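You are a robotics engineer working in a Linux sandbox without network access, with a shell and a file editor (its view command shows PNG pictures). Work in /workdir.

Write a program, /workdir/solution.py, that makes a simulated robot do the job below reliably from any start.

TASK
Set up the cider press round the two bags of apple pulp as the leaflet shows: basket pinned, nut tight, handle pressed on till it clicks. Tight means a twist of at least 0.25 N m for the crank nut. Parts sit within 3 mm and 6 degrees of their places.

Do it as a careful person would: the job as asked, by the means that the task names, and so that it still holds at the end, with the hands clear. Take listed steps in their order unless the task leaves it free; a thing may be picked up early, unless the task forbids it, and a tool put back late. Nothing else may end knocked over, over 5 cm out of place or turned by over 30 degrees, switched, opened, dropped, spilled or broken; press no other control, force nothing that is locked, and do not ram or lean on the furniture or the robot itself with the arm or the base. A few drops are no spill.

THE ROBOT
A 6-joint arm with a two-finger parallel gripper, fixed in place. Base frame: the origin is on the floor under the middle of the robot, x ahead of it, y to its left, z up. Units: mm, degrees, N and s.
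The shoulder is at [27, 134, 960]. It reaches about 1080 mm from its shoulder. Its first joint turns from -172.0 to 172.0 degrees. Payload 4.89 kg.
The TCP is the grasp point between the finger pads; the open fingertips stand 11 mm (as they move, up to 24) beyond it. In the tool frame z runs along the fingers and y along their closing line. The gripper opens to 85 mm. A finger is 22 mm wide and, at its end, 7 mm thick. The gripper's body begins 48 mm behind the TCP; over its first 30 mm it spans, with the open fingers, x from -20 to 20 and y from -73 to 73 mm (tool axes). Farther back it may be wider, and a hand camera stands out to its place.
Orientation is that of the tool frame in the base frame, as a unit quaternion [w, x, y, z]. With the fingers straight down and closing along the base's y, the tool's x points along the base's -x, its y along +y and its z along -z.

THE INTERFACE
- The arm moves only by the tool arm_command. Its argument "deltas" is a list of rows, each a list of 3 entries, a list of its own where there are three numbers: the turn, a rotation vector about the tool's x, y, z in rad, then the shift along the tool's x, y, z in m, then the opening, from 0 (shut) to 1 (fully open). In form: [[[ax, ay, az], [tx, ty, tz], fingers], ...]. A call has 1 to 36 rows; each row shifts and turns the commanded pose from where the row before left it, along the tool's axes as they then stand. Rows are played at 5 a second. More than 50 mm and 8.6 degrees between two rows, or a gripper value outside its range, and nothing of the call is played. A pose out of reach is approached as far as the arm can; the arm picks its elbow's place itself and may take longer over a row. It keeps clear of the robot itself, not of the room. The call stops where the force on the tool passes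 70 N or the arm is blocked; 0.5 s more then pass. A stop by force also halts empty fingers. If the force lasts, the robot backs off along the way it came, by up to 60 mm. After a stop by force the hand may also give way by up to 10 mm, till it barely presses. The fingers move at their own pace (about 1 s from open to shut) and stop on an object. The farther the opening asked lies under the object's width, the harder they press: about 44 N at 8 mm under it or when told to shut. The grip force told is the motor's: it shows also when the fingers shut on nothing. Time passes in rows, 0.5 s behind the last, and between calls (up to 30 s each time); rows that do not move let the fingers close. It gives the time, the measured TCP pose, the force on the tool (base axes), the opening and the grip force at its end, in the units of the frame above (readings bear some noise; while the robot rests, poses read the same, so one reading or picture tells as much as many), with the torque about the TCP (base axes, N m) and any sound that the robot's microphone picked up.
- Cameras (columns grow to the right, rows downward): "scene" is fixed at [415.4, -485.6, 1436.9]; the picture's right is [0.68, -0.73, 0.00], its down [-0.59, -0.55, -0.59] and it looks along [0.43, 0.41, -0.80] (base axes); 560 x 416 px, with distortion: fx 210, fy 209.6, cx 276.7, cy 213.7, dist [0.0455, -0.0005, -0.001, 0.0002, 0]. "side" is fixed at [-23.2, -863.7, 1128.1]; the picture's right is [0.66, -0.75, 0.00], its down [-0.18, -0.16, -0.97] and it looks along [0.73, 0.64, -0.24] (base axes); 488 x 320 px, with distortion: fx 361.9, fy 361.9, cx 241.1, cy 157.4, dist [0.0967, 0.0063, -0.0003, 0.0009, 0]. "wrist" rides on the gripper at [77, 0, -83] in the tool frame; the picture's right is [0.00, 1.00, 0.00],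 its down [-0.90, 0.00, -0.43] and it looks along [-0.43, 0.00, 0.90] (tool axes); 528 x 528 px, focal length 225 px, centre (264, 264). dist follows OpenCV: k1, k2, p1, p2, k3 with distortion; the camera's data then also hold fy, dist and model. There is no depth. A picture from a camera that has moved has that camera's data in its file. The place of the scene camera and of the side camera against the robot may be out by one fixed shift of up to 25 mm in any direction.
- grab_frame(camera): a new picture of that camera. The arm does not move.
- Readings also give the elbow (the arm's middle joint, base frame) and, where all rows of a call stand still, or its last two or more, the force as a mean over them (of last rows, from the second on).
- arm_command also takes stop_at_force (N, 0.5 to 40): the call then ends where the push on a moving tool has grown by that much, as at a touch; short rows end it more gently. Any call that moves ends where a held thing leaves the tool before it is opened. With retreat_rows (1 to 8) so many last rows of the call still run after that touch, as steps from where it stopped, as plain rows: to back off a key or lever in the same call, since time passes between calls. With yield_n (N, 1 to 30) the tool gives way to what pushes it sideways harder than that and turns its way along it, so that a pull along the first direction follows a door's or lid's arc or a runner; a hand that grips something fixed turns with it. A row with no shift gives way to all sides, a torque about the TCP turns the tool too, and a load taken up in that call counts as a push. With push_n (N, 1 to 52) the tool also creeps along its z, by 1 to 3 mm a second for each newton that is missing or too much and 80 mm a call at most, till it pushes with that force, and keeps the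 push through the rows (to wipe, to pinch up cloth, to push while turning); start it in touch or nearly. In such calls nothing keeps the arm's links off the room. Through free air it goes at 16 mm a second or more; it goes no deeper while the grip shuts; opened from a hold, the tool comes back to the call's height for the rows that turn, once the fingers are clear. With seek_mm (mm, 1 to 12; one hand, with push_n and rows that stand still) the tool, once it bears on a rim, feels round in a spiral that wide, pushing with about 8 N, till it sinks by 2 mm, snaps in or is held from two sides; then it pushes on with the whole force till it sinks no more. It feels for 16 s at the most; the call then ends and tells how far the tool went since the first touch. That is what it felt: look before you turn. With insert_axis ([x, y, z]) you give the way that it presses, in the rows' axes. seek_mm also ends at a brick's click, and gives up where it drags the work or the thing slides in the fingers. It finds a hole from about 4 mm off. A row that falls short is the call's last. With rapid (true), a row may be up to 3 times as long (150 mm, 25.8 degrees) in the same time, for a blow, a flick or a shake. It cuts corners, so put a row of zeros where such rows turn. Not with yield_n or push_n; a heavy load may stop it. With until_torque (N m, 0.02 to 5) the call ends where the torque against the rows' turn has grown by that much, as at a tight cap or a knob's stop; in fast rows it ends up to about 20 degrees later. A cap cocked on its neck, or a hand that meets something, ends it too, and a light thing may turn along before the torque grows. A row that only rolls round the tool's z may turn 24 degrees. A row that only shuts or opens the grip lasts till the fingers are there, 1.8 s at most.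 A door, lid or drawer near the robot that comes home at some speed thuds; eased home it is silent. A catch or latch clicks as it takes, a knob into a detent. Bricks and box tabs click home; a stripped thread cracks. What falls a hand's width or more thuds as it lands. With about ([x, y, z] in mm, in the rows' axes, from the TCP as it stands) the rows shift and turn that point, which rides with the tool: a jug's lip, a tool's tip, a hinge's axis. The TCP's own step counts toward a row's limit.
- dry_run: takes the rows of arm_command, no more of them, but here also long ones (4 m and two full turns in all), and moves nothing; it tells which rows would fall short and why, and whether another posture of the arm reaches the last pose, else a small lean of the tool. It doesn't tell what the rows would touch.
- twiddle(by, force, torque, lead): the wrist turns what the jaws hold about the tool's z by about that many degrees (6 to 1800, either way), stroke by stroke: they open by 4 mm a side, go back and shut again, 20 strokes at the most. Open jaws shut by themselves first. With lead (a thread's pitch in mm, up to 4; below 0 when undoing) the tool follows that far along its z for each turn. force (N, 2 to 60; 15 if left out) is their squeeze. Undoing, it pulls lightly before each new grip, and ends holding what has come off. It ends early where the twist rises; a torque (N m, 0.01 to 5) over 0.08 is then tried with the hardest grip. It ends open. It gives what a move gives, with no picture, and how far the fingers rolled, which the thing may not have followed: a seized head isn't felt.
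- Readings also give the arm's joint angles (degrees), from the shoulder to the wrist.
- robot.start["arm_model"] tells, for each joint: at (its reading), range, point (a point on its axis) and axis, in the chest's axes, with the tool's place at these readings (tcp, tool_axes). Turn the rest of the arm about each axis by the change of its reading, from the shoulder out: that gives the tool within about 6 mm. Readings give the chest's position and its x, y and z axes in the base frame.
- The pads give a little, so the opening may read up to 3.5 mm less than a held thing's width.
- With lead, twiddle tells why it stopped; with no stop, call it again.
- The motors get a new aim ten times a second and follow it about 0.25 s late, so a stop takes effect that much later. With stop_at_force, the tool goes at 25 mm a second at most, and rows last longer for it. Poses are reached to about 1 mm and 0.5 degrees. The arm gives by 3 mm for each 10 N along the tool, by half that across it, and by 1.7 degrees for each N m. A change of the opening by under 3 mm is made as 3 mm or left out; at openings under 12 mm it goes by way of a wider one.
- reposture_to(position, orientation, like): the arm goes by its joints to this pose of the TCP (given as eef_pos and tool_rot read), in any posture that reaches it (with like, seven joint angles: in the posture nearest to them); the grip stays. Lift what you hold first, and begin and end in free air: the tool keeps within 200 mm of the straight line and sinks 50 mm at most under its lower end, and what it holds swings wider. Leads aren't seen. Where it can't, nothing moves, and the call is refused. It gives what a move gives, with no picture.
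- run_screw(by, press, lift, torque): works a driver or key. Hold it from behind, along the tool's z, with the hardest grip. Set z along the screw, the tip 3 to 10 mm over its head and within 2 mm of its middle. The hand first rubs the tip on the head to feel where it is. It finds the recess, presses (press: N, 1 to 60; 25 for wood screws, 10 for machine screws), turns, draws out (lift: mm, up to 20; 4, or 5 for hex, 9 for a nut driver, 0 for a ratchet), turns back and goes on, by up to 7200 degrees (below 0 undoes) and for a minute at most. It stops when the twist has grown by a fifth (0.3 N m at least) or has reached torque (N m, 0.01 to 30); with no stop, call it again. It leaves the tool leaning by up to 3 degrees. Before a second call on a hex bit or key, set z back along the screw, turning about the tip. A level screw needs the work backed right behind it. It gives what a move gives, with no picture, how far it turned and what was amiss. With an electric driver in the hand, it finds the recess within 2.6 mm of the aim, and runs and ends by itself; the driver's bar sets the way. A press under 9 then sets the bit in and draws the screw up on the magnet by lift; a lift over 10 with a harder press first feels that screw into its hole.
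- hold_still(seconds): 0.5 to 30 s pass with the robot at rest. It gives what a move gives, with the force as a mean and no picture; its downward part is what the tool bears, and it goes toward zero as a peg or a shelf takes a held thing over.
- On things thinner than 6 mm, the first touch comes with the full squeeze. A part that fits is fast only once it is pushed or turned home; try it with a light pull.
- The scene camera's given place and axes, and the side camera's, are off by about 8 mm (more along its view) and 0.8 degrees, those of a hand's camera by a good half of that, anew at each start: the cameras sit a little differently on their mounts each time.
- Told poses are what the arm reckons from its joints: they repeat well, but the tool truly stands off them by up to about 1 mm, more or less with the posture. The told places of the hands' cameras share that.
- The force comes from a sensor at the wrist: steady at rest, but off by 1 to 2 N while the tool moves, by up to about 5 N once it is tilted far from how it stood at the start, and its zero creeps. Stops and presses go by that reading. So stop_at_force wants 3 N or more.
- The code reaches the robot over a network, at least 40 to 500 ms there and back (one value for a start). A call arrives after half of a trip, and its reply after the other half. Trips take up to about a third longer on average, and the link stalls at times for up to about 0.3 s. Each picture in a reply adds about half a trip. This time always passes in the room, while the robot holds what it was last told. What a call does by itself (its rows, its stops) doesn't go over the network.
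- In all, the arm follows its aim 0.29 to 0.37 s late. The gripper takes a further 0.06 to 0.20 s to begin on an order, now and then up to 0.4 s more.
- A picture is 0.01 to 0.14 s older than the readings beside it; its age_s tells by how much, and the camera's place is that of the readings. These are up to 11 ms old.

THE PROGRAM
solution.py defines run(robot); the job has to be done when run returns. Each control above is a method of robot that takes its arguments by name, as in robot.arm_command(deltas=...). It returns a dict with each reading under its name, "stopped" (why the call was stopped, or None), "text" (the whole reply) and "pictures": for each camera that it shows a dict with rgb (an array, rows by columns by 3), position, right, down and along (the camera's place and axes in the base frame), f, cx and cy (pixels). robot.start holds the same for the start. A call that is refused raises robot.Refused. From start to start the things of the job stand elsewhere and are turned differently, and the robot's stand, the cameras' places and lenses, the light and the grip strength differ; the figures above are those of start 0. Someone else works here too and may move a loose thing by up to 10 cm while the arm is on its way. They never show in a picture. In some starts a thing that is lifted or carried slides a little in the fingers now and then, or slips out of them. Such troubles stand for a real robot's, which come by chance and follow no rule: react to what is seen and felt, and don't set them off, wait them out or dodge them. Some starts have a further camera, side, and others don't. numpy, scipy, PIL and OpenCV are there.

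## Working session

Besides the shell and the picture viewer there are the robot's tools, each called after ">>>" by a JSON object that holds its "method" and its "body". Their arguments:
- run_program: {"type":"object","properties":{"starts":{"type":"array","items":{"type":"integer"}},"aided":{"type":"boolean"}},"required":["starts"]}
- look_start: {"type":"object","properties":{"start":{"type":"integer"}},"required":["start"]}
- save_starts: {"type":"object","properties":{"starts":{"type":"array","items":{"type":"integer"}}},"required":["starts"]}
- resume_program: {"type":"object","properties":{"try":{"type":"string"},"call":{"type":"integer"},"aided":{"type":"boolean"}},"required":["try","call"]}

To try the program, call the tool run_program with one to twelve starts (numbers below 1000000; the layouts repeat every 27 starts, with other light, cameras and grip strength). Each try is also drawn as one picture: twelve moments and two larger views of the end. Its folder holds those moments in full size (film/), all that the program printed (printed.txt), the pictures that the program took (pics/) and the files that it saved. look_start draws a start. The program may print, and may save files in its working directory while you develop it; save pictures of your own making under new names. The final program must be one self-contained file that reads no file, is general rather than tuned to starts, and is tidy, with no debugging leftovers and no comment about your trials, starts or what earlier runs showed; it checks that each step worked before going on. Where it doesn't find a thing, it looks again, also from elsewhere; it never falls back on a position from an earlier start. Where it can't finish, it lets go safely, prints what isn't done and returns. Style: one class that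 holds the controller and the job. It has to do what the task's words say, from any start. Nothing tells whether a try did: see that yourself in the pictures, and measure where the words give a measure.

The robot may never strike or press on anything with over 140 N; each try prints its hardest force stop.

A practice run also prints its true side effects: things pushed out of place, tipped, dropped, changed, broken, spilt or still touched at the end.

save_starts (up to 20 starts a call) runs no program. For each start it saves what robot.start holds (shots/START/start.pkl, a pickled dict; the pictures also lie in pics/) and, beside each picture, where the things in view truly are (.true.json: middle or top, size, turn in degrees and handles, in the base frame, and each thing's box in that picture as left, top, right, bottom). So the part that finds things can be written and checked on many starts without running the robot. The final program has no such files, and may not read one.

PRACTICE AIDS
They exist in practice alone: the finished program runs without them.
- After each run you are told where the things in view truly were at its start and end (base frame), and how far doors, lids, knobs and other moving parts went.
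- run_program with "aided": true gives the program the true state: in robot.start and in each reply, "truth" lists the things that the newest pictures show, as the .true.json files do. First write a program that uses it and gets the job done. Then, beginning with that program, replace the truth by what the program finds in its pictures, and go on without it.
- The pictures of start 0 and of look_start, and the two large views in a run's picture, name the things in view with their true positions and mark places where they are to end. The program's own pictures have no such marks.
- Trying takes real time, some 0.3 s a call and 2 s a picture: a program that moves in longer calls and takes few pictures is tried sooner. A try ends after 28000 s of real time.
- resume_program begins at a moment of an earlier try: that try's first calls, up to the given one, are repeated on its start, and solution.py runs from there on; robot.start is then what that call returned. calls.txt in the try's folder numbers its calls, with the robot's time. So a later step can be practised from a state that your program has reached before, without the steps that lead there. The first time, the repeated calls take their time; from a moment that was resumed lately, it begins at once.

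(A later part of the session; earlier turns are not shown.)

```bash
cd /workdir && cat src/a_geometry.py src/b_kit.py
```

```text
"""Sets up a cider press round two bags of apple pulp, in the leaflet's order.

Every part has a mesh model. Parts are found by colour and outline in the wrist camera's pictures
and located by fitting the model's edges; the same fit calibrates the camera and tells how a part
sits in the fingers. Grasps and paths are chosen against the arm's reach and a height map of the
table. Units: mm, degrees, N. Poses are 4 x 4 matrices.
"""
import math
from functools import lru_cache
from itertools import product
from types import SimpleNamespace

import cv2
import numpy as np
from scipy.ndimage import maximum_filter1d
from scipy.spatial import ConvexHull, cKDTree
from scipy.spatial.transform import Rotation


# ---------------------------------------------------------------- poses

def unit(v):
    v = np.asarray(v, float)
    return v / np.linalg.norm(v, axis=-1, keepdims=True)


def frame(rot=np.eye(3), pos=(0, 0, 0)):
    pose = np.eye(4)
    pose[:3, :3], pose[:3, 3] = rot, pos
    return pose


def shift(x, y, z):
    return frame(pos=(x, y, z))


def turn(axis, degrees):
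    c, s = np.cos(np.radians(degrees)), np.sin(np.radians(degrees))
    i, j = {"x": (1, 2), "y": (2, 0), "z": (0, 1)}[axis]
    pose = np.eye(4)
    pose[i, i], pose[i, j], pose[j, i], pose[j, j] = c, -s, s, c
    return pose


def twist(v):
    """The pose of a shift v[:3] and a rotation vector v[3:] (rad)."""
    return frame(Rotation.from_rotvec(v[3:]).as_matrix(), v[:3])


def inv(pose):
    return frame(pose[:3, :3].T, -pose[:3, :3].T @ pose[:3, 3])


def rigid(pose):
    """The pose without the rounding errors that long products gather."""
    u, _, vt = np.linalg.svd(pose[:3, :3])
    return frame(u @ vt, pose[:3, 3])


def apply(pose, points):
    return np.asarray(points, float) @ pose[:3, :3].T + pose[:3, 3]


def raised(pose, height):
    return shift(0, 0, height) @ pose


def angle_between(a, b):
    return np.degrees(np.arccos(np.clip((np.sum(a[:3, :3] * b[:3, :3]) - 1) / 2, -1, 1)))


def distance(a, b):
    return np.linalg.norm(a[:3, 3] - b[:3, 3])


def between(a, b, step, degrees=7):
    """Evenly spaced poses on the straight way from a to b, with b but without a."""
    n = max(1, math.ceil(distance(a, b) / step), math.ceil(angle_between(a, b) / degrees))
    spin = Rotation.from_matrix(a[:3, :3].T @ b[:3, :3]).as_rotvec()
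    return [frame(a[:3, :3] @ Rotation.from_rotvec(spin * t).as_matrix(), a[:3, 3] + (b - a)[:3, 3] * t)
            for t in np.arange(1, n + 1) / n]


def heading(v):
    return np.degrees(np.arctan2(v[1], v[0]))


def wrapped(degrees, period=360):
    return (degrees + period / 2) % period - period / 2


def pointing(yaw, lean=0):
    """Fingers down, leant about their closing line to point toward yaw; the camera is behind."""
    return turn("z", yaw) @ turn("y", 180 - lean)


# ---------------------------------------------------------------- meshes

def loft(rings, closed):
    """Vertices and outward triangles of the solid through a row of cross-sections."""
    rings = np.asarray(rings, float)
    n, m = rings.shape[:2]
    faces = []
    for i, j in product(range(n if closed else n - 1), range(m)):
        a, b = i * m + j, i * m + (j + 1) % m
        c, d = (i + 1) % n * m + j, (i + 1) % n * m + (j + 1) % m
        faces += [(a, c, d), (a, d, b)]
    if not closed:
        last = (n - 1) * m
        for j in range(1, m - 1):
            faces += [(0, j, j + 1), (last, last + j + 1, last + j)]
    vertices, faces = rings.reshape(-1, 3), np.array(faces)
    volume = np.sum(vertices[faces[:, 0]] * np.cross(vertices[faces[:, 1]], vertices[faces[:, 2]]))
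    return vertices, faces if volume > 0 else faces[:, ::-1]


def lathe(profile, n=32, arc=None, at=np.eye(4)):
    r, z = np.array(profile, float).T
    a = np.radians(np.linspace(*arc, n + 1) if arc else np.arange(n) * 360 / n)[:, None]
    return loft(apply(at, np.stack([r * np.cos(a), r * np.sin(a), z + 0 * a], -1)), not arc)


def tube(r0, r1, z0, z1, n=32, arc=None, at=np.eye(4)):
    return lathe([(r0, z0), (r1, z0), (r1, z1), (r0, z1)], n, arc, at)


def prism(outline, z0, z1, at=np.eye(4)):
    return loft([apply(at, [(x, y, z) for x, y in outline]) for z in (z0, z1)], False)


def box(x0, x1, y0, y1, z0, z1):
    return prism([(x0, y0), (x1, y0), (x1, y1), (x0, y1)], z0, z1)


def half_disc(profile, gap, n=24):
    """A turned profile, cut off along y = gap."""
    r, z = np.array(profile, float).T
    first = np.arcsin(gap / r)
    a = first + (np.pi - 2 * first) * np.linspace(0, 1, n + 1)[:, None]
    return loft(np.stack([r * np.cos(a), r * np.sin(a), z + 0 * a], -1), False)


def skin(solids, spacing):
    """Points spread over the solids' surfaces."""
    points = []
    for vertices, faces in solids:
        for corners in vertices[faces]:
            longest = np.linalg.norm(np.roll(corners, 1, 0) - np.roll(corners, 2, 0), axis=1).argmax()
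            a, b, c = np.roll(corners, -longest, 0)
            u, v = np.meshgrid(*[np.linspace(0, 1, int(np.linalg.norm(e - a) / spacing) + 2) for e in (b, c)])
            inside = u + v < 1.001
            points.append(a + u[inside, None] * (b - a) + v[inside, None] * (c - a))
    points = np.vstack(points)
    cells = np.round(points / (0.6 * spacing)).astype(np.int64) @ (1, 1 << 20, 1 << 40)
    return points[np.unique(cells, return_index=True)[1]]


def make_shape(spacing=2.5, grain=1.0, **painted):
    """A part's model, from its solids by colour: triangles, sample points on the edges that can
    show, and surface points."""
    solids = sum(painted.values(), [])
    starts = np.cumsum([0] + [len(v) for v, _ in solids])
    vertices = np.vstack([v for v, _ in solids])
    faces = np.vstack([f + s for (_, f), s in zip(solids, starts)])
    normals = np.cross(vertices[faces[:, 1]] - vertices[faces[:, 0]], vertices[faces[:, 2]] - vertices[faces[:, 0]])
    real = np.linalg.norm(normals, axis=1) > 1e-6
    faces, normals = faces[real], unit(normals[real])
    sides = {}
    for k, face in enumerate(faces.tolist()):
        for a, b in zip(face, face[1:] + face[:1]):
            sides.setdefault((min(a, b), max(a, b)), []).append(k)
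    rows = []
    for (a, b), pair in sides.items():
        if len(pair) == 2 and normals[pair[0]] @ normals[pair[1]] < 0.9995:
            n = max(1, round(np.linalg.norm(vertices[a] - vertices[b]) / spacing))
            rows += [(a, b, *pair, (i + 0.5) / n) for i in range(n)]
    rows = np.array(rows)
    a, b, left, right = rows[:, :4].astype(int).T
    middle = (vertices.min(0) + vertices.max(0)) / 2
    return SimpleNamespace(
        vertices=vertices, faces=faces, normals=normals, middle=middle, round=False,
        radius=np.linalg.norm(vertices - middle, axis=1).max(),
        points=vertices[a] + (vertices[b] - vertices[a]) * rows[:, 4:], tangents=unit(vertices[b] - vertices[a]),
        left=normals[left], right=normals[right], crease=np.sum(normals[left] * normals[right], 1) < 0.6,
        fine=skin(solids, grain), medium=skin(solids, 2 * grain), coarse=skin(solids, 6 * grain),
        paints={paint: skin(some, 2 * spacing) for paint, some in painted.items() if paint != "steel"})


# ---------------------------------------------------------------- the kit
# A part's frame has its origin under its bottom face, on its own or the spindle's axis.
# The pan's spout points along -y. Heights are measured from the table top.

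PAN_FLOOR, SPINDLE_TOP = 36.0, 171.0
GRID_TOP, BAG_TOP, BOARD_TOP, BLOCK_TOP, PLATE_TOP = 44.0, 96.0, 110.0, 134.0, 154.0
EYE_X, EYE_TOP, BLOCK_X = 82.2, 54.5, 28.0
PIN_SHAFT, NUT_HUB, PEG_X, ARM_TOP, PEG_TOP = 23.0, 38.6, 48.0, 18.0, 31.5
LEAFLET_SLOPE, PITCH = 60.0, 2.0
TIGHT_TORQUE = 0.42  # N m; well over the 0.25 asked for


def kit_shapes():
    def disc(hole, radius, thick, hub, height, n=40):
        return [lathe([(hole, 0), (radius, 0), (radius, thick), (hub, thick), (hub, height), (hole, height)], n)]

    def basket_half(eye, colour):
        staves = [tube(60.3, 68.1, 0, 70, 2, (81.5 + k * 19.65, 98.5 + k * 19.65)) for k in range(-4, 5)]
        hoops = [tube(68.1, 70.1, z, z + 14.5, 24, (3, 177)) for z in (9.4, 39.6)]
        eyes = [tube(3.6, 8.6, eye, eye + 6.2, 20, at=shift(x, 0, 0)) for x in (-EYE_X, EYE_X)]
        return make_shape(3.5, wood=staves, **{colour: hoops + eyes})

    pan = [tube(89, 93.3, 33, 48.5, 56, (-81, 261)), tube(0, 89, 33, PAN_FLOOR, 56), box(-12, 12, -119.5, -88, 33, 35.9)]
    spindle = lathe([(0, PAN_FLOOR), (6.8, PAN_FLOOR), (6.8, SPINDLE_TOP - 2), (5.3, SPINDLE_TOP), (0, SPINDLE_TOP)], 24)
    for s in (-1, 1):
        pan += [box(s * 12, s * 15.2, -119.5, -92, 33, 45), box(s * 60.7, s * 72, -1, 1, PAN_FLOOR, 44)]
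    lug = [(71.7, PAN_FLOOR), (77.4, PAN_FLOOR), (77.4, 44.5), (73.9, 44.5), (71.7, 41.5)]
    pan += [prism(lug, -4.8, 4.8, turn("z", a) @ turn("x", 90)) for a in (55, 125, 235, 305)]

    angles = np.radians(np.arange(48) * 7.5)
    hub = loft([[(q * np.cos(a), q * np.sin(a), z) for q, z in ((7.3, 0), (r, 0), (r, 20), (7.3, 20))]
                for a, r in zip(angles, 18.15 + 1.3 * np.cos(6 * angles))], True)
    ball = [(10 * np.sin(a), 15 - 10 * np.cos(a)) for a in np.radians(np.arange(0, 181, 22.5))]
    nut = [hub, box(16, 55.7, -6.5, 6.5, 11.5, ARM_TOP), box(-25, -16, -5, 5, 11.5, ARM_TOP), lathe(ball, 16, at=shift(-32.9, 0, 0))]
    peg = tube(0, 3.9, ARM_TOP, PEG_TOP, 16, at=shift(PEG_X, 0, 0))

    bag = [(15.7, 0), (52.5, 0), (55, 1.4), (56, 5), (56.8, 26), (56, 46.5), (55, 49.9), (52.5, 51.3), (15.7, 51.3)]
    board = [half_disc([(9.4, 0), (58, 0), (58, 14), (9.4, 14)], 2), box(-6.5, 6.5, 22.2, 49.7, 14, 29.5)]
    shaft = [(0, 0), (1.2, 0), (2.5, 4), (2.5, PIN_SHAFT), (0, PIN_SHAFT)]
    head = [(0, PIN_SHAFT), (7.4, PIN_SHAFT), (7.4, 38), (6.4, 39), (0, 39)]
    handle = [(0, 12), (4.2, 12), (4.2, 0), (9, 0), (9.3, 12.8), (11.1, 22), (11.3, 30.6), (10.8, 35.3), (7.9, 37.8), (0, 37.8)]
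    leaflet = prism([(-8, 0), (150, 0), (150, 270), (147, 270)], -220, 220, turn("x", 90))
    return {
        "pan": make_shape(3.5, blue=pan, steel=[spindle]),
        "leaflet": make_shape(10, 3, white=[leaflet]),
        "black half": basket_half(40.4, "black"),
        "red half": basket_half(48.3, "red"),
        "grid": make_shape(white=disc(7.8, 58.6, 8, 13, 22)),
        "bag": make_shape(pulp=[lathe(bag, 24, (6, 174))]),
        "board": make_shape(wood=board),
        "plate": make_shape(blue=disc(8.1, 42, 7, 14.9, 20)),
        "nut": make_shape(2, red=nut, steel=[peg]),
        "block": make_shape(brown=[box(-11.8, 11.8, -41.7, 41.7, 0, 23.7)]),
        "stand": make_shape(2, brown=disc(3.4, 17.5, 4, 11.1, 24, 24)),
        "handle": make_shape(1.5, brown=[lathe(handle, 20)]),
        "pin": make_shape(1.2, gold=[lathe(head, 20)], steel=[lathe(shaft, 12)]),
    }


def make_kit():
    """What is known of each kind of thing: its shape, number, symmetry, ways to lie and grips.

    A grip is the middle of the contact, the heading of the closing line, the width, how far below the
    contact the fingertips may go, and a cost."""
    def round_grips(height, width, depth, cost=0):
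        return [((0, 0, height), yaw, width, depth, cost) for yaw in range(0, 180, 15)]

    staves = [(apply(turn("z", 90 + k * 19.65), (64.2, 0, z)), 90 + k * 19.65, 7.8, depth, cost + 0.08 * k * k)
              for k in range(-4, 5) for z, depth, cost in ((66, 4.5, 0.5), (63, 7.5, 0))]
    grips = {
        "grid": round_grips(16, 26, 6.5), "plate": round_grips(14.5, 29.8, 6), "black half": staves, "red half": staves,
        "pin": round_grips(31.5, 14.8, 6.5) + round_grips(34, 14.8, 6.5, 0.3), "handle": round_grips(28, 22.4, 9.5),
        "nut": [((0, 0, 11), yaw, NUT_HUB, 9, 0) for yaw in (75, 105)]
        + [((PEG_X, 0, 25.5), yaw, 7.8, 5.5, 1.5) for yaw in range(0, 180, 15)],
        "board": [((0, 36, 23), 0, 13, 7, 0), ((0, 36, 23), 90, 27.5, 7, 0.8)],
        "bag": [(apply(turn("z", 6 * s), (u * s, v, 40)), 90 + 6 * s, 2 * v, 12, cost)
                for s in (-1, 1) for u, v, cost in ((26, 27.4, 0), (30, 26.8, 0.6))],
        "block": [((0, y, z), 0, 23.6, depth, cost + abs(y) / 50)
                  for y in (0, -14, 14, -22, 22, -30, 30) for z, depth, cost in ((15, 8, 0), (20.5, 3.7, 0.8))]}
    kit = {}
    for name, shape in kit_shapes().items():
        shape.round = name in ("grid", "plate", "stand", "pin", "handle")
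        tilt = {"pin": 90, "handle": 85}.get(name, 0)
        yaws = [0] if shape.round and not tilt else range(0, 180 if name == "block" else 360, 15)
        kit[name] = SimpleNamespace(
            name=name, shape=shape, grips=grips.get(name, []), count=2 if name in ("bag", "board", "block", "pin", "stand") else 1,
            rests=[turn("z", yaw) @ lying(shape, turn("y", tilt)) for yaw in yaws])
    return kit


def lying(shape, tilt):
    """The pose in which a shape, tilted so, rests on the level 0 with its middle over the origin."""
    x, y, _ = apply(tilt, shape.middle)
    return shift(-x, -y, -apply(tilt, shape.vertices)[:, 2].min() if tilt[2, 2] < 0.99 else 0) @ tilt


# ---------------------------------------------------------------- the hand

CAMERA = frame(np.array([[0, -0.9029, -0.4298], [1, 0, 0], [0, -0.4298, 0.9029]]), (76.8, 0, -82.8))


def fingertip(opening):
    """How far the fingertips stand beyond the TCP; the links swing forward as they shut."""
    return np.sqrt(57.15 ** 2 - (opening / 2 - 5.4) ** 2) - 32.4


def finger_solids(opening):
    h, tip = opening / 2, fingertip(opening)
    knee_y, knee_z = np.interp(opening, [0, 40, 85], [65, 70, 71]), np.interp(opening, [0, 40, 85], [-73, -78, -95])
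    outer = [(h + 1, tip - 38), (h + 12, tip - 34), (h + 31, tip - 44), (h + 33, tip - 56), (knee_y, knee_z + 8),
             (knee_y, knee_z - 6), (30, -92), (30, -48), (h + 3, tip - 50)]
    inner = [(h + 1, tip - 42), (h + 13, tip - 46), (20, -80), (7, -74)]
    side = frame(np.array([[0, 0, 1], [1, 0, 0], [0, 1, 0]]))
    solids = [prism([(-30, -48), (30, -48), (44, -75), (38, -98), (-38, -98), (-44, -75)], -18, 18, side)]
    for s in (-1, 1):
        solids += [prism([(s * y, z) for y, z in outer], -15, 15, side),
                   prism([(s * y, z) for y, z in inner], -19.5, 19.5, side)]
    return [box(-11, 11, s * h, s * (h + 7), tip - 38, tip) for s in (-1, 1)] + solids


def housing_solids():
    return [tube(0, 39, -150, -98, 16), box(-58, -36, -25, 25, -124, -80),
            box(64, 104, -18, 18, -122, -80), box(38, 70, -8, 8, -134, -108)]
```

```bash
cd /workdir && cat src/c_vision.py src/d_search.py
```

```text
# ---------------------------------------------------------------- pictures and edges

def make_picture(data, opening, mount):
    told = rigid(frame(np.array([data["right"], data["down"], data["along"]]).T, data["position"]))
    pic = SimpleNamespace(soft=cv2.GaussianBlur(data["rgb"].astype(np.float32), (0, 0), 0.7), f=data["f"],
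                          centre=np.array([data["cx"], data["cy"]]) - 0.5, told=told, paints=None)
    remount(pic, mount)
    mask = np.zeros(data["rgb"].shape[:2], np.uint8)
    for vertices, faces in finger_solids(opening) + housing_solids()[:1]:
        seen = apply(inv(CAMERA @ mount), vertices)
        seen[:, 2] = np.maximum(seen[:, 2], 5)
        for corners in np.round(pixels(pic, seen)[faces]).astype(np.int32):
            cv2.fillConvexPoly(mask, corners, 1)
    pic.hand = cv2.dilate(mask, np.ones((7, 7), np.uint8)) > 0
    return pic


def remount(pic, mount):
    pic.pose = pic.told @ mount
    pic.view = inv(pic.pose)


def pixels(pic, seen):
    """Picture coordinates of points given in the camera's frame."""
    return seen[..., :2] / seen[..., 2:] * pic.f + pic.centre


def on_plane(pic, uv, height):
    """Where the rays through picture points meet a level plane (far away if they never do)."""
    xy = (np.asarray(uv, float) - pic.centre) / pic.f
    rays = np.concatenate([xy, np.ones_like(xy[..., :1])], -1) @ pic.pose[:3, :3].T
    return pic.pose[:3, 3] + rays * (height - pic.pose[2, 3]) / np.minimum(rays[..., 2:], -1e-3)


def in_view(pic, seen):
    """Which points of the camera's frame fall inside the picture and beside the hand."""
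    uv = np.round(pixels(pic, np.c_[seen[:, :2], np.maximum(seen[:, 2], 1)])).astype(int)
    good = (seen[:, 2] > 20) & ((uv > 5) & (uv < np.array(pic.hand.shape[::-1]) - 6)).all(1)
    good[good] = ~pic.hand[uv[good, 1], uv[good, 0]]
    return good


def hidden(seen, placed):
    """Which points of the camera's frame lie behind any of the (shape, pose in that frame)."""
    behind = np.zeros(len(seen), bool)
    if not len(seen):
        return behind
    uv = seen[:, :2] / seen[:, 2:]
    low, high, sight = uv.min(0), uv.max(0), unit(seen)
    for shape, pose in placed:
        middle = apply(pose, shape.middle)
        if np.min(middle @ middle - np.maximum(sight @ middle, 0) ** 2) > shape.radius ** 2:
            continue
        corners = apply(pose, shape.vertices)[shape.faces]
        facing = np.sum(shape.normals @ pose[:3, :3].T * corners[:, 0], 1) < -1e-3
        corners = corners[facing & (corners[:, :, 2].min(1) > 5)]
        flat = corners[..., :2] / corners[..., 2:]
        corners = corners[((flat.max(1) > low) & (flat.min(1) < high)).all(1)]
        if len(corners):
            share = np.linalg.inv(corners.transpose(0, 2, 1)).transpose(1, 0, 2).astype(np.float32) @ seen.T.astype(np.float32)
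            behind |= ((share.min(0) > 0) & (share.sum(0) > 1 + 1 / seen[:, 2])).any(0)
    return behind


def visible_edges(pic, shape, pose, scene):
    """Indices of the shape's edge points that the picture should show."""
    local = pic.view @ pose
    to_eye = inv(local)[:3, 3] - shape.points
    left, right = np.sum(shape.left * to_eye, 1) > 0, np.sum(shape.right * to_eye, 1) > 0
    seen = apply(local, shape.points)
    index = np.flatnonzero((left != right) | (shape.crease & left))
    index = index[in_view(pic, seen[index])]
    return index[~hidden(seen[index], [(shape, local)] + [(s, pic.view @ p) for s, p in scene])]


def match_edges(pic, seen, tangents, reach):
    """Normals in the picture, offsets along them to the nearest strong edge, and those edges' weights."""
    uv = pixels(pic, seen)
    along = pixels(pic, seen + tangents * 0.1) - uv
    along /= np.linalg.norm(along, axis=1, keepdims=True) + 1e-9
    normal = along[:, ::-1] * (1, -1)
    steps = np.arange(-reach - 1.5, reach + 1.6, 0.5)
    line = uv[:, None] + normal[:, None] * steps[:, None]
    profile = sum(cv2.remap(pic.soft, (line + along[:, None] * k).astype(np.float32), None, cv2.INTER_LINEAR,
                            borderMode=cv2.BORDER_REPLICATE) for k in (-1.2, 0, 1.2)) / 3
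    slope = np.linalg.norm(profile[:, 2:] - profile[:, :-2], axis=2)
    peak = (slope[:, 1:-1] >= slope[:, :-2]) & (slope[:, 1:-1] > slope[:, 2:])
    merit = peak * np.minimum(slope[:, 1:-1], 25) * np.exp(-0.5 * (steps[2:-2] / (0.7 * reach)) ** 2)
    rows, k = np.arange(len(seen)), merit.argmax(1)
    before, top, after = slope[rows, k], slope[rows, k + 1], slope[rows, k + 2]
    offset = steps[k + 2] + 0.25 * (after - before) / np.maximum(2 * top - before - after, 1e-3) * peak[rows, k]
    return normal, offset, np.clip((top - 3) / 9, 0, 1) * peak[rows, k]


def edge_equations(pic, shape, pose, index, reach):
    """Weighted edge offsets, and their derivatives by a motion of the part (about its middle, in base
    axes) and by a motion of the camera."""
    local = pic.view @ pose
    seen = apply(local, shape.points[index])
    normal, offset, weight = match_edges(pic, seen, shape.tangents[index] @ local[:3, :3].T, reach)
    pull = np.c_[normal, -np.sum(normal * seen[:, :2], 1) / seen[:, 2]] * pic.f / seen[:, 2:]
    in_base = pull @ pic.pose[:3, :3].T
    lever = (shape.points[index] - shape.middle) @ pose[:3, :3].T
    return (offset, weight / (1 + (offset / (reach / 4)) ** 2),
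            np.c_[in_base, np.cross(lever, in_base)], -np.c_[pull, np.cross(seen, pull)])


def moved(shape, pose, motion):
    middle = apply(pose, shape.middle)
    return rigid(shift(*middle) @ twist(motion) @ shift(*-middle) @ pose)


def freedom(shifts, turns, axes=np.eye(3)):
    """Stiffness of a pose that may be off by about so many mm and degrees along the given axes."""
    both = np.kron(np.eye(2), axes)
    return both @ np.diag(1 / np.r_[shifts, np.radians(turns)] ** 2) @ both.T * 4


ON_TABLE = freedom((30, 30, 0.1), (0.05, 0.05, 30))


def fit(pics, shape, pose, stiffness, scene=(), reaches=(6, 4, 3, 2, 2)):
    """Moves the pose till the model's edges lie on the pictures'. Returns the pose, the share of edge
    points that then match, and how many were in view."""
    total = np.zeros(6)
    if shape.round:
        spin = np.r_[0, 0, 0, pose[:3, 2]]
        stiffness = stiffness + 1e8 * np.outer(spin, spin)
    for step, reach in enumerate(reaches):
        if step % 2 == 0:
            shown = [(pic, visible_edges(pic, shape, pose, scene)) for pic in pics]
        terms = [edge_equations(pic, shape, pose, index, reach)[:3] for pic, index in shown if len(index)]
        if not terms:
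            return pose, 0.0, 0
        offset, weight, rows = (np.concatenate(t) for t in zip(*terms))
        motion = np.linalg.solve(stiffness + rows.T @ (rows * weight[:, None]), rows.T @ (weight * offset) - stiffness @ total)
        total += motion
        pose = moved(shape, pose, motion)
    return pose, float(np.mean(weight)), len(weight)


def calibrate(pics, parts, mount, reaches):
    """Fits the camera's mount, the table's height and the poses of the parts on it together.
    Returns the mount and how far the table is higher than was thought."""
    rise = 0.0
    for reach in reaches:
        size = 7 + 3 * len(parts)
        matrix, vector = np.diag([0.1] * 3 + [1e3] * 3 + [0.01] + [0.01, 0.01, 10] * len(parts)), np.zeros(size)
        for (k, part), pic in product(enumerate(parts), pics):
            index = visible_edges(pic, part.kind.shape, part.pose, [(p.kind.shape, p.pose) for p in parts if p is not part])
            if len(index):
                offset, weight, by_part, by_camera = edge_equations(pic, part.kind.shape, part.pose, index, reach)
                rows, columns = np.c_[by_camera, by_part[:, [2, 0, 1, 5]]], np.r_[0:7, 7 + 3 * k:10 + 3 * k]
                matrix[np.ix_(columns, columns)] += rows.T @ (rows * weight[:, None])
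                vector[columns] += rows.T @ (weight * offset)
        step = np.linalg.solve(matrix, vector)
        mount, rise = mount @ twist(step[:6]), rise + step[6]
        for part, (x, y, yaw) in zip(parts, step[7:].reshape(-1, 3)):
            part.pose = moved(part.kind.shape, part.pose, np.array([x, y, step[6], 0, 0, yaw]))
        for pic in pics:
            remount(pic, mount)
    return mount, rise


# ---------------------------------------------------------------- finding things

def ramp(x, low, high):
    return np.clip((x - low) / (high - low), 0, 1)


def paint(pic, table, spot):
    """Notes how well each pixel matches each paint, taking the table round the spot as grey."""
    logs = np.log(pic.soft + 6)
    ground = on_plane(pic, np.stack(np.meshgrid(*[np.arange(n) for n in logs.shape[1::-1]]), -1)[::4, ::4], table)
    apart = np.where(pic.hand[::4, ::4], np.inf, np.linalg.norm(ground[..., :2] - spot[:2], axis=2))
    sample = logs[::4, ::4][apart <= max(300, np.quantile(apart, 0.1))]
    chroma = sample - sample[:, 1:2]
    plain = np.abs(chroma - np.median(chroma, 0)).max(1)
    red, green, blue = np.moveaxis(logs - np.median(sample[plain <= np.quantile(plain, 0.4)], 0), -1, 0)
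    a, b, light = red - green, blue - green, green
    scarlet = ramp(a + b, 0.17, 0.32)
    warm = ramp(a - b, 0.1, 0.22) * (1 - scarlet)
    pic.paints = {
        "blue": ramp(b - a, 0.15, 0.3), "red": scarlet, "black": ramp(-light, 0.3, 0.7) * (1 - scarlet),
        "white": ramp(light, 0.03, 0.15) * ramp(a - b, 0.35, 0.25), "pulp": warm * ramp(a, 0.36, 0.26) * ramp(a, 0, 0.05),
        "gold": warm * ramp(a + b, 0, -0.08), "wood": warm * ramp(a, 0.08, 0.16),
        "brown": warm * ramp(a, 0.05, 0.12) * ramp(1.6 * a + b, -0.08, 0.02)}


def shadow(points, eye, level):
    """Where points appear on a level plane, seen from the eye."""
    return eye[:2] + (points[..., :2] - eye[:2]) * (eye[2] - level) / np.maximum(eye[2] - points[..., 2:], 1)


def suspects(pic, shape, rests, table, scene, most):
    """(score, pose) of the places on the table where the picture shows the shape's outline in its paints."""
    cell, eye = float(np.clip(shape.radius / 22, 1.5, 7)), pic.pose[:3, 3]
    n = int(min(1.5 * (eye[2] - table), 650) / cell)
    corner = eye[:2] - n * cell
    xs, ys = np.meshgrid(*[(c + np.arange(2 * n) * cell).astype(np.float32) for c in corner])
    seen = [xs * r[0] + ys * r[1] + np.float32(table * r[2] + r[3]) for r in pic.view[:3].astype(np.float32)]
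    u, v = (seen[k] / np.maximum(seen[2], 1) * np.float32(pic.f) + np.float32(pic.centre[k]) for k in (0, 1))
    own = np.max([pic.paints[p] for p in shape.paints], 0) - 0.5
    own[pic.hand] = 0
    for other, pose in scene:
        own[cover(pic, other, pose)] = -0.25
    own = cv2.remap(own.astype(np.float32), u, v, cv2.INTER_LINEAR)
    size = int(shape.radius / cell) | 1
    patch = cv2.blur(np.maximum(own, 0), (size, size)) - cv2.blur(np.maximum(own, 0), (2 * size + 1, 2 * size + 1))
    rows, columns = np.nonzero((patch > 0.012) & (patch == cv2.dilate(patch, np.ones((size + 4, size + 4), np.uint8))))
    found = []
    for k in np.argsort(-patch[rows, columns])[:most]:
        spot = shadow(np.r_[corner + np.array([columns[k], rows[k]]) * cell, table], eye, table + shape.middle[2])
        tries = [best_outline(own, corner, cell, eye, shape, shift(*spot, table) @ rest, table, 1.0) for rest in rests]
        tries = [best_outline(own, corner, cell, eye, shape, pose, table, 0.3)
                 for _, pose in sorted(tries, key=lambda t: -t[0])[:len(tries) // 2 + 1]]
        least = max(0.25, max(score for score, _ in tries) - 0.15)
        tries = [(score + fit([pic], shape, pose, ON_TABLE, (), (4, 3))[1], pose) for score, pose in tries if score > least]
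        found += sorted(tries, key=lambda t: -t[0])[:2]
    return found


def best_outline(own, corner, cell, eye, shape, pose, table, play):
    """Slides the shape's outline about the pose over a top view of its paints; gives score and pose."""
    share = (apply(pose, shape.middle)[2] - table) / (eye[2] - table)
    points = np.vstack(list(shape.paints.values()))
    cells = np.round((shadow(apply(pose, points), eye, table) - corner) / cell).astype(int)
    low = cells.min(0) - 4
    width, depth = cells.max(0) + 5 - low
    play = int(play * shape.radius / cell)
    if max(width, depth) > 300:
        return 0, pose
    inside = np.zeros((depth, width), np.uint8)
    inside[cells[:, 1] - low[1], cells[:, 0] - low[0]] = 1
    inside = cv2.morphologyEx(inside, cv2.MORPH_CLOSE, np.ones((5, 5), np.uint8))
    ring = cv2.dilate(inside, np.ones((7, 7), np.uint8)) - inside
    window = cv2.warpAffine(own, np.array([[1.0, 0, play - low[0]], [0, 1, play - low[1]]]), (width + 2 * play, depth + 2 * play))
    _, score, _, at = cv2.minMaxLoc(cv2.matchTemplate(window, (inside / inside.sum() - ring / ring.sum()).astype(np.float32), cv2.TM_CCORR))
    return score, shift(*(np.array(at) - play) * cell * (1 - share), 0) @ pose


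def cover(pic, shape, pose):
    """The pixels that a shape takes up."""
    mask = np.zeros(pic.hand.shape, np.uint8)
    corners = apply(pic.view @ pose, shape.vertices)[shape.faces]
    facing = np.sum(shape.normals @ (pic.view @ pose)[:3, :3].T * corners[:, 0], 1) < 0
    for triangle in np.round(pixels(pic, corners[facing & (corners[:, :, 2].min(1) > 10)])).astype(np.int32):
        cv2.fillConvexPoly(mask, triangle, 1)
    return mask > 0


def paint_match(pics, shape, pose, scene):
    """How well the pictures show the shape's paints where they should; the worst paint counts most."""
    shares = []
    for name, points in shape.paints.items():
        values = []
        for pic in pics:
            seen = apply(pic.view @ pose, points[::len(points) // 150 + 1])
            seen = seen[in_view(pic, seen)]
            seen = seen[~hidden(seen, [(s, pic.view @ p) for s, p in [(shape, pose), *scene]])]
            u, v = np.round(pixels(pic, seen)).astype(int).T
            values += list(pic.paints[name][v, u])
        if len(values) > 4:
            shares.append(np.mean(values))
    return float(np.sqrt(np.mean(shares) * np.min(shares))) if shares else 0.0


def gap(shape, a, b):
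    """How far apart two poses of a shape put its outermost points."""
    if shape.round:
        ends = [(0, 0, 0), (0, 0, 2 * max(shape.middle[2], shape.radius / 2))]
        return np.linalg.norm(apply(a, ends) - apply(b, ends), axis=1).max()
    return np.linalg.norm(apply(a, shape.vertices) - apply(b, shape.vertices), axis=1).max()


def overlaps(shape, pose, scene):
    """Whether a shape at this pose would share its room with another thing."""
    points = apply(pose, shape.coarse)
    near = [apply(p, s.medium) for s, p in scene
            if np.linalg.norm(apply(p, s.middle) - apply(pose, shape.middle)) < s.radius + shape.radius]
    return bool(near) and np.mean(cKDTree(np.vstack(near)).query(points)[0] < 3) > 0.2


def landmarks(pics):
    """Points in space that are seen alike in two pictures taken one after the other."""
    sift, points = cv2.SIFT_create(contrastThreshold=0.02), [np.zeros((0, 3))]
    features = [sift.detectAndCompute(cv2.resize(p.soft.mean(2), None, fx=2, fy=2).astype(np.uint8),
                                      np.kron(~p.hand, np.ones((2, 2))).astype(np.uint8)) for p in pics]
    for a, b, (keys_a, codes_a), (keys_b, codes_b) in zip(pics, pics[1:], features, features[1:]):
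        if min(len(keys_a), len(keys_b)) < 10:
            continue
        uv = np.array([(keys_a[m.queryIdx].pt, keys_b[m.trainIdx].pt)
                       for m in cv2.BFMatcher(crossCheck=True).match(codes_a, codes_b)]) / 2 - 0.25
        u, v = (unit(np.c_[(uv[:, k] - p.centre) / p.f, np.ones(len(uv))] @ p.pose[:3, :3].T) for k, p in enumerate((a, b)))
        base, normal = b.pose[:3, 3] - a.pose[:3, 3], np.cross(u, v)
        sine = np.linalg.norm(normal, axis=1) + 1e-9
        depth = np.sum(np.cross(base, v) * normal, 1) / sine ** 2
        good = (sine > 0.1) & (np.abs(normal @ base) / sine < 3) & (depth > 100)
        points.append(a.pose[:3, 3] + u[good] * depth[good, None])
    return np.vstack(points)


def leaflet_pose(points, table):
    """The pose of the sloping sheet that most of the points above the table lie on, and their number."""
    points = points[(points[:, 2] > table + 25) & (points[:, 2] < table + 270)]
    best = (0, None)
    for yaw in np.arange(-180, 180, 1.0) if len(points) else ():
        x, y, z = apply(turn("z", -yaw), points).T
        foot = x - (z - table) / np.tan(np.radians(LEAFLET_SLOPE))
        level = (np.abs(foot[:, None] - foot) < 4) & (np.abs(y[:, None] - y) < 330)
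        on = level[level.sum(1).argmax()]
        if on.sum() > best[0]:
            side = np.mean(np.quantile(y[on], (0.01, 0.99)))
            best = (on.sum(), turn("z", yaw) @ shift(np.median(foot[on]), side, table))
    return best
```

```bash
cd /workdir && cat src/e_reach.py
```

```text
# ---------------------------------------------------------------- reach and room

SHOULDER = np.array([60.0, 0.0, 960.0])  # where the first two axes meet
STRETCH, ROLL = 812.0, 170.0
TIGHT, NEAR, CLEAR, WIDE = 1, 5, 8, 13  # margins round things in a height map


def wrist(position, z):
    """For a TCP position and tool direction: the wrist's centre, its middle axis, the arm plane's normal,
    and how far the two long links are stretched."""
    centre = position - 242 * z
    x, y, height = centre - SHOULDER
    first = math.atan2(y, x) - math.asin(134 / max(math.hypot(x, y), 134))
    c, s = math.cos(first), math.sin(first)
    axis = np.array([-z[2] * c, -z[2] * s, z[0] * c + z[1] * s])
    axis /= math.sqrt(axis @ axis)
    return centre, axis, np.array([-s, c, 0]), math.hypot((x - 100 * axis[0]) * c + (y - 100 * axis[1]) * s, height - 100 * axis[2])


def roll_of(tool):
    axis = wrist(tool[:3, 3], tool[:3, 2])[1]
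    return math.degrees(math.atan2(axis @ tool[:3, 1], -axis @ tool[:3, 0]))


def strain(tool):
    """What a pose costs in lean and in nearness to the arm's limits; infinite where it can't be had."""
    if tool[2, 2] > -0.4:
        return np.inf
    stretch, roll = wrist(tool[:3, 3], tool[:3, 2])[3], abs(roll_of(tool))
    if not 200 < stretch < STRETCH or roll > ROLL:
        return np.inf
    return 3 * (1 + tool[2, 2]) + (max(0, stretch - 770) / 35) ** 2 + (roll / 250) ** 2 + max(0, roll - 155) / 10


def stance(tool):
    """A pose as bearing, radius, height, outward and sideways tilt, and the last joint's angle."""
    x, y, _ = tool[:3, 3] - SHOULDER
    bearing = heading((x, y))
    return np.r_[bearing, math.hypot(x, y), tool[2, 3], (turn("z", -bearing) @ tool)[:2, 2], roll_of(tool)]


def posture(bearing, radius, height, out, side, roll):
    swing = turn("z", bearing)
    position = apply(swing, (radius, 0, height)) + SHOULDER * (1, 1, 0)
    z = apply(swing, (out, side, -math.sqrt(1 - out * out - side * side)))
    x = -wrist(position, z)[1]
    return frame(np.array([x, np.cross(z, x), z]).T, position) @ turn("z", roll)


def within_reach(way):
    """A stance, drawn in toward the robot till the arm reaches it."""
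    way = np.array(way, float)
    while way[1] > 300 and wrist(*posture(*way)[:3, [3, 2]].T)[3] > STRETCH - 2:
        way[1] -= 3
    return way


@lru_cache(None)
def hand_points(opening):
    """Surface points of the fingers, as far out as they come when they shut, and of the housing."""
    pads = [box(-11, 11, s * opening / 2, s * (opening / 2 + 7), fingertip(opening) - 38, fingertip(max(0, opening - 12)) - 0.3)
            for s in (-1, 1)]
    return np.vstack([skin(pads, 2.2), skin(finger_solids(opening)[2:], 6)]), skin(housing_solids(), 9)


BALL = unit([(math.cos(a), math.sin(a), z) for a in np.arange(10) * np.pi / 5 for z in (0, -0.8)] + [(0, 0, -1)])


def arm_points(tool):
    """Points on the underside of the wrist and of the forearm's outer part."""
    centre, axis, normal, _ = wrist(tool[:3, 3], tool[:3, 2])
    fore = centre - 100 * axis - 127 * normal
    corners = np.array([centre + 80 * tool[:3, 2], centre, centre - 100 * axis, fore, fore + 0.4 * (SHOULDER - fore)])
    along = np.linspace(0, 4, 25)
    middles = np.array([np.interp(along, range(5), c) for c in corners.T]).T
    return (middles[:, None] + 52 * BALL).reshape(-1, 3)


def height_map(scene, table, fence=np.array([[0, 0, -1.0]])):
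    """The things' tops on a 1 mm grid, widened by each of the margins, and the lines that bound the known ground."""
    points = np.vstack([apply(pose, shape.fine) for shape, pose in scene])
    corner = points[:, :2].min(0) - 20
    cells = np.round(points[:, :2] - corner).astype(int)
    top, levels = np.full(cells.max(0) + 20, table, np.float32), {}
    np.maximum.at(top, tuple(cells.T), points[:, 2].astype(np.float32))
    for margin in range(1, WIDE + 1):
        top = cv2.dilate(top, cv2.getStructuringElement(cv2.MORPH_CROSS if margin % 2 else cv2.MORPH_RECT, (3, 3)))
        if margin in (TIGHT, NEAR, CLEAR, WIDE):
            levels[margin] = top
    return SimpleNamespace(corner=corner - 0.5, levels=levels, last=np.array(top.shape) - 1, fence=fence, efforts={})


def intrusion(heights, margin, points):
    """How far the points would have to rise to be above everything."""
    i, j = np.clip((points[:, :2] - heights.corner).astype(int), 0, heights.last).T
    return float(np.max(heights.levels[margin][i, j] - points[:, 2]))


def headroom(tool, opening, heights, load=None):
    """How far the tool has to rise for the hand, its load (points in the tool's frame) and the arm to travel freely."""
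    points = np.vstack(hand_points(round(opening)) + (() if load is None else (load,)))
    return 14 + max(intrusion(heights, CLEAR, apply(tool, points)), intrusion(heights, WIDE, arm_points(tool)) - 8)


def effort(tool, opening, heights, load=None):
    """What it costs to bring the hand straight down to a pose; infinite if it would touch something."""
    key = (opening, *np.round(tool[:3, 1:] * (30, 30, 2)).ravel())
    if key not in heights.efforts:
        heights.efforts[key] = strain(tool)
        if np.isfinite(heights.efforts[key]):
            heights.efforts[key] += crowding(tool, opening, heights)
        if np.isfinite(heights.efforts[key]):
            heights.efforts[key] += 0.3 * strain(raised(tool, max(20, headroom(tool, opening, heights, load))))
    return heights.efforts[key]


def crowding(tool, opening, heights):
    fingers, housing = (apply(tool, points) for points in hand_points(round(opening)))
    if intrusion(heights, TIGHT, fingers) > -0.3 or intrusion(heights, NEAR, housing) > -4:
        return np.inf
    links = arm_points(tool)
    arm, astray = intrusion(heights, WIDE, links), np.max(links[:150, :2] @ heights.fence[:, :2].T + heights.fence[:, 2])
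    if arm > -3:
        return np.inf
    return (0.7 * (intrusion(heights, NEAR, fingers) > 0) + 0.3 * (intrusion(heights, WIDE, fingers) > 0)
            + 0.7 * (intrusion(heights, WIDE, housing) > -10) + 0.7 * (arm > -20) + max(0, astray - 100) / 60)


def route(start, goal, opening, heights, load):
    """Poses from start to goal round the robot's axis, lifted over what is in the way. A load is kept low."""
    a, b = stance(start), stance(goal)
    span = np.abs(b - a) / (500 / max(a[1], b[1]), 10, np.inf, 0.035, 0.035, 4)
    way = np.linspace(a, b, int(span.max()) + 2)
    need = np.full(len(way), max(a[2], b[2]) if load is None else min(a[2], b[2]))
    for _ in range(3):
        need = np.maximum(need, [w[2] + headroom(posture(*w), opening, heights, load) for w in way])
        wide = maximum_filter1d(need, 5)
        way[:, 2] = np.minimum(np.maximum.accumulate(wide), np.maximum.accumulate(wide[::-1])[::-1])
        drawn = np.array([within_reach(w) for w in way])
        if np.array_equal(drawn, way):
            break
        way = drawn
    dense = [start]
    for pose in [posture(*w) for w in way] + [goal]:
        rise = pose[2, 3] - dense[-1][2, 3]
        corner = raised(dense[-1], rise) if rise > 0 else raised(pose, -rise)
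        if abs(rise) > 8 and np.isfinite(strain(corner)):
            dense += between(dense[-1], corner, 8, 3.5)
        dense += between(dense[-1], pose, 8, 3.5)
    poses = [start]
    for pose, beyond in zip(dense[1:], dense[2:]):
        if distance(poses[-1], beyond) > (40 if load is None else 28) or angle_between(poses[-1], beyond) > 8:
            poses.append(pose)
    return poses[1:] + [goal]


def grasps(kind, pose, table):
    """The ways to take a thing that lies so: the tool's pose in its frame, width, opening and cost."""
    own, found = height_map([(kind.shape, pose)], table), []
    for at, yaw, width, depth, cost in kind.grips:
        at, across = apply(pose, at), (pose @ turn("z", yaw))[:3, 0]
        depth = min(depth, at[2] - table - 1.4)
        if abs(across[2]) > 0.12:
            continue
        for side, lean in product((90, -90), range(-60, 61, 5)):
            tool = pointing(heading(across) + side, lean)
            tool[:3, 3] = at - tool[:3, :3] @ pad_contact(lean, depth, width)
            for spare, extra in ((14, 0), (8, 0.5)):
                fingers, housing = (apply(tool, points) for points in hand_points(round(width + spare)))
                if intrusion(own, TIGHT, fingers) < -0.3 and intrusion(own, NEAR, housing) < -4:
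                    found.append(SimpleNamespace(tool=inv(pose) @ tool, width=width, opening=width + spare, cost=cost + extra))
    return found


def pad_contact(lean, depth, width):
    """The middle of the level line across a leaning pad that lies so far above its lowest corner."""
    s, c = abs(math.sin(math.radians(lean))), math.cos(math.radians(lean))
    back, aside = (0, 11 - depth / s) if depth < 22 * s else ((depth - 22 * s) / c, -11)
    return np.array([math.copysign((11 + aside) / 2, lean), 0, fingertip(width) - (depth / c + back) / 2])
```

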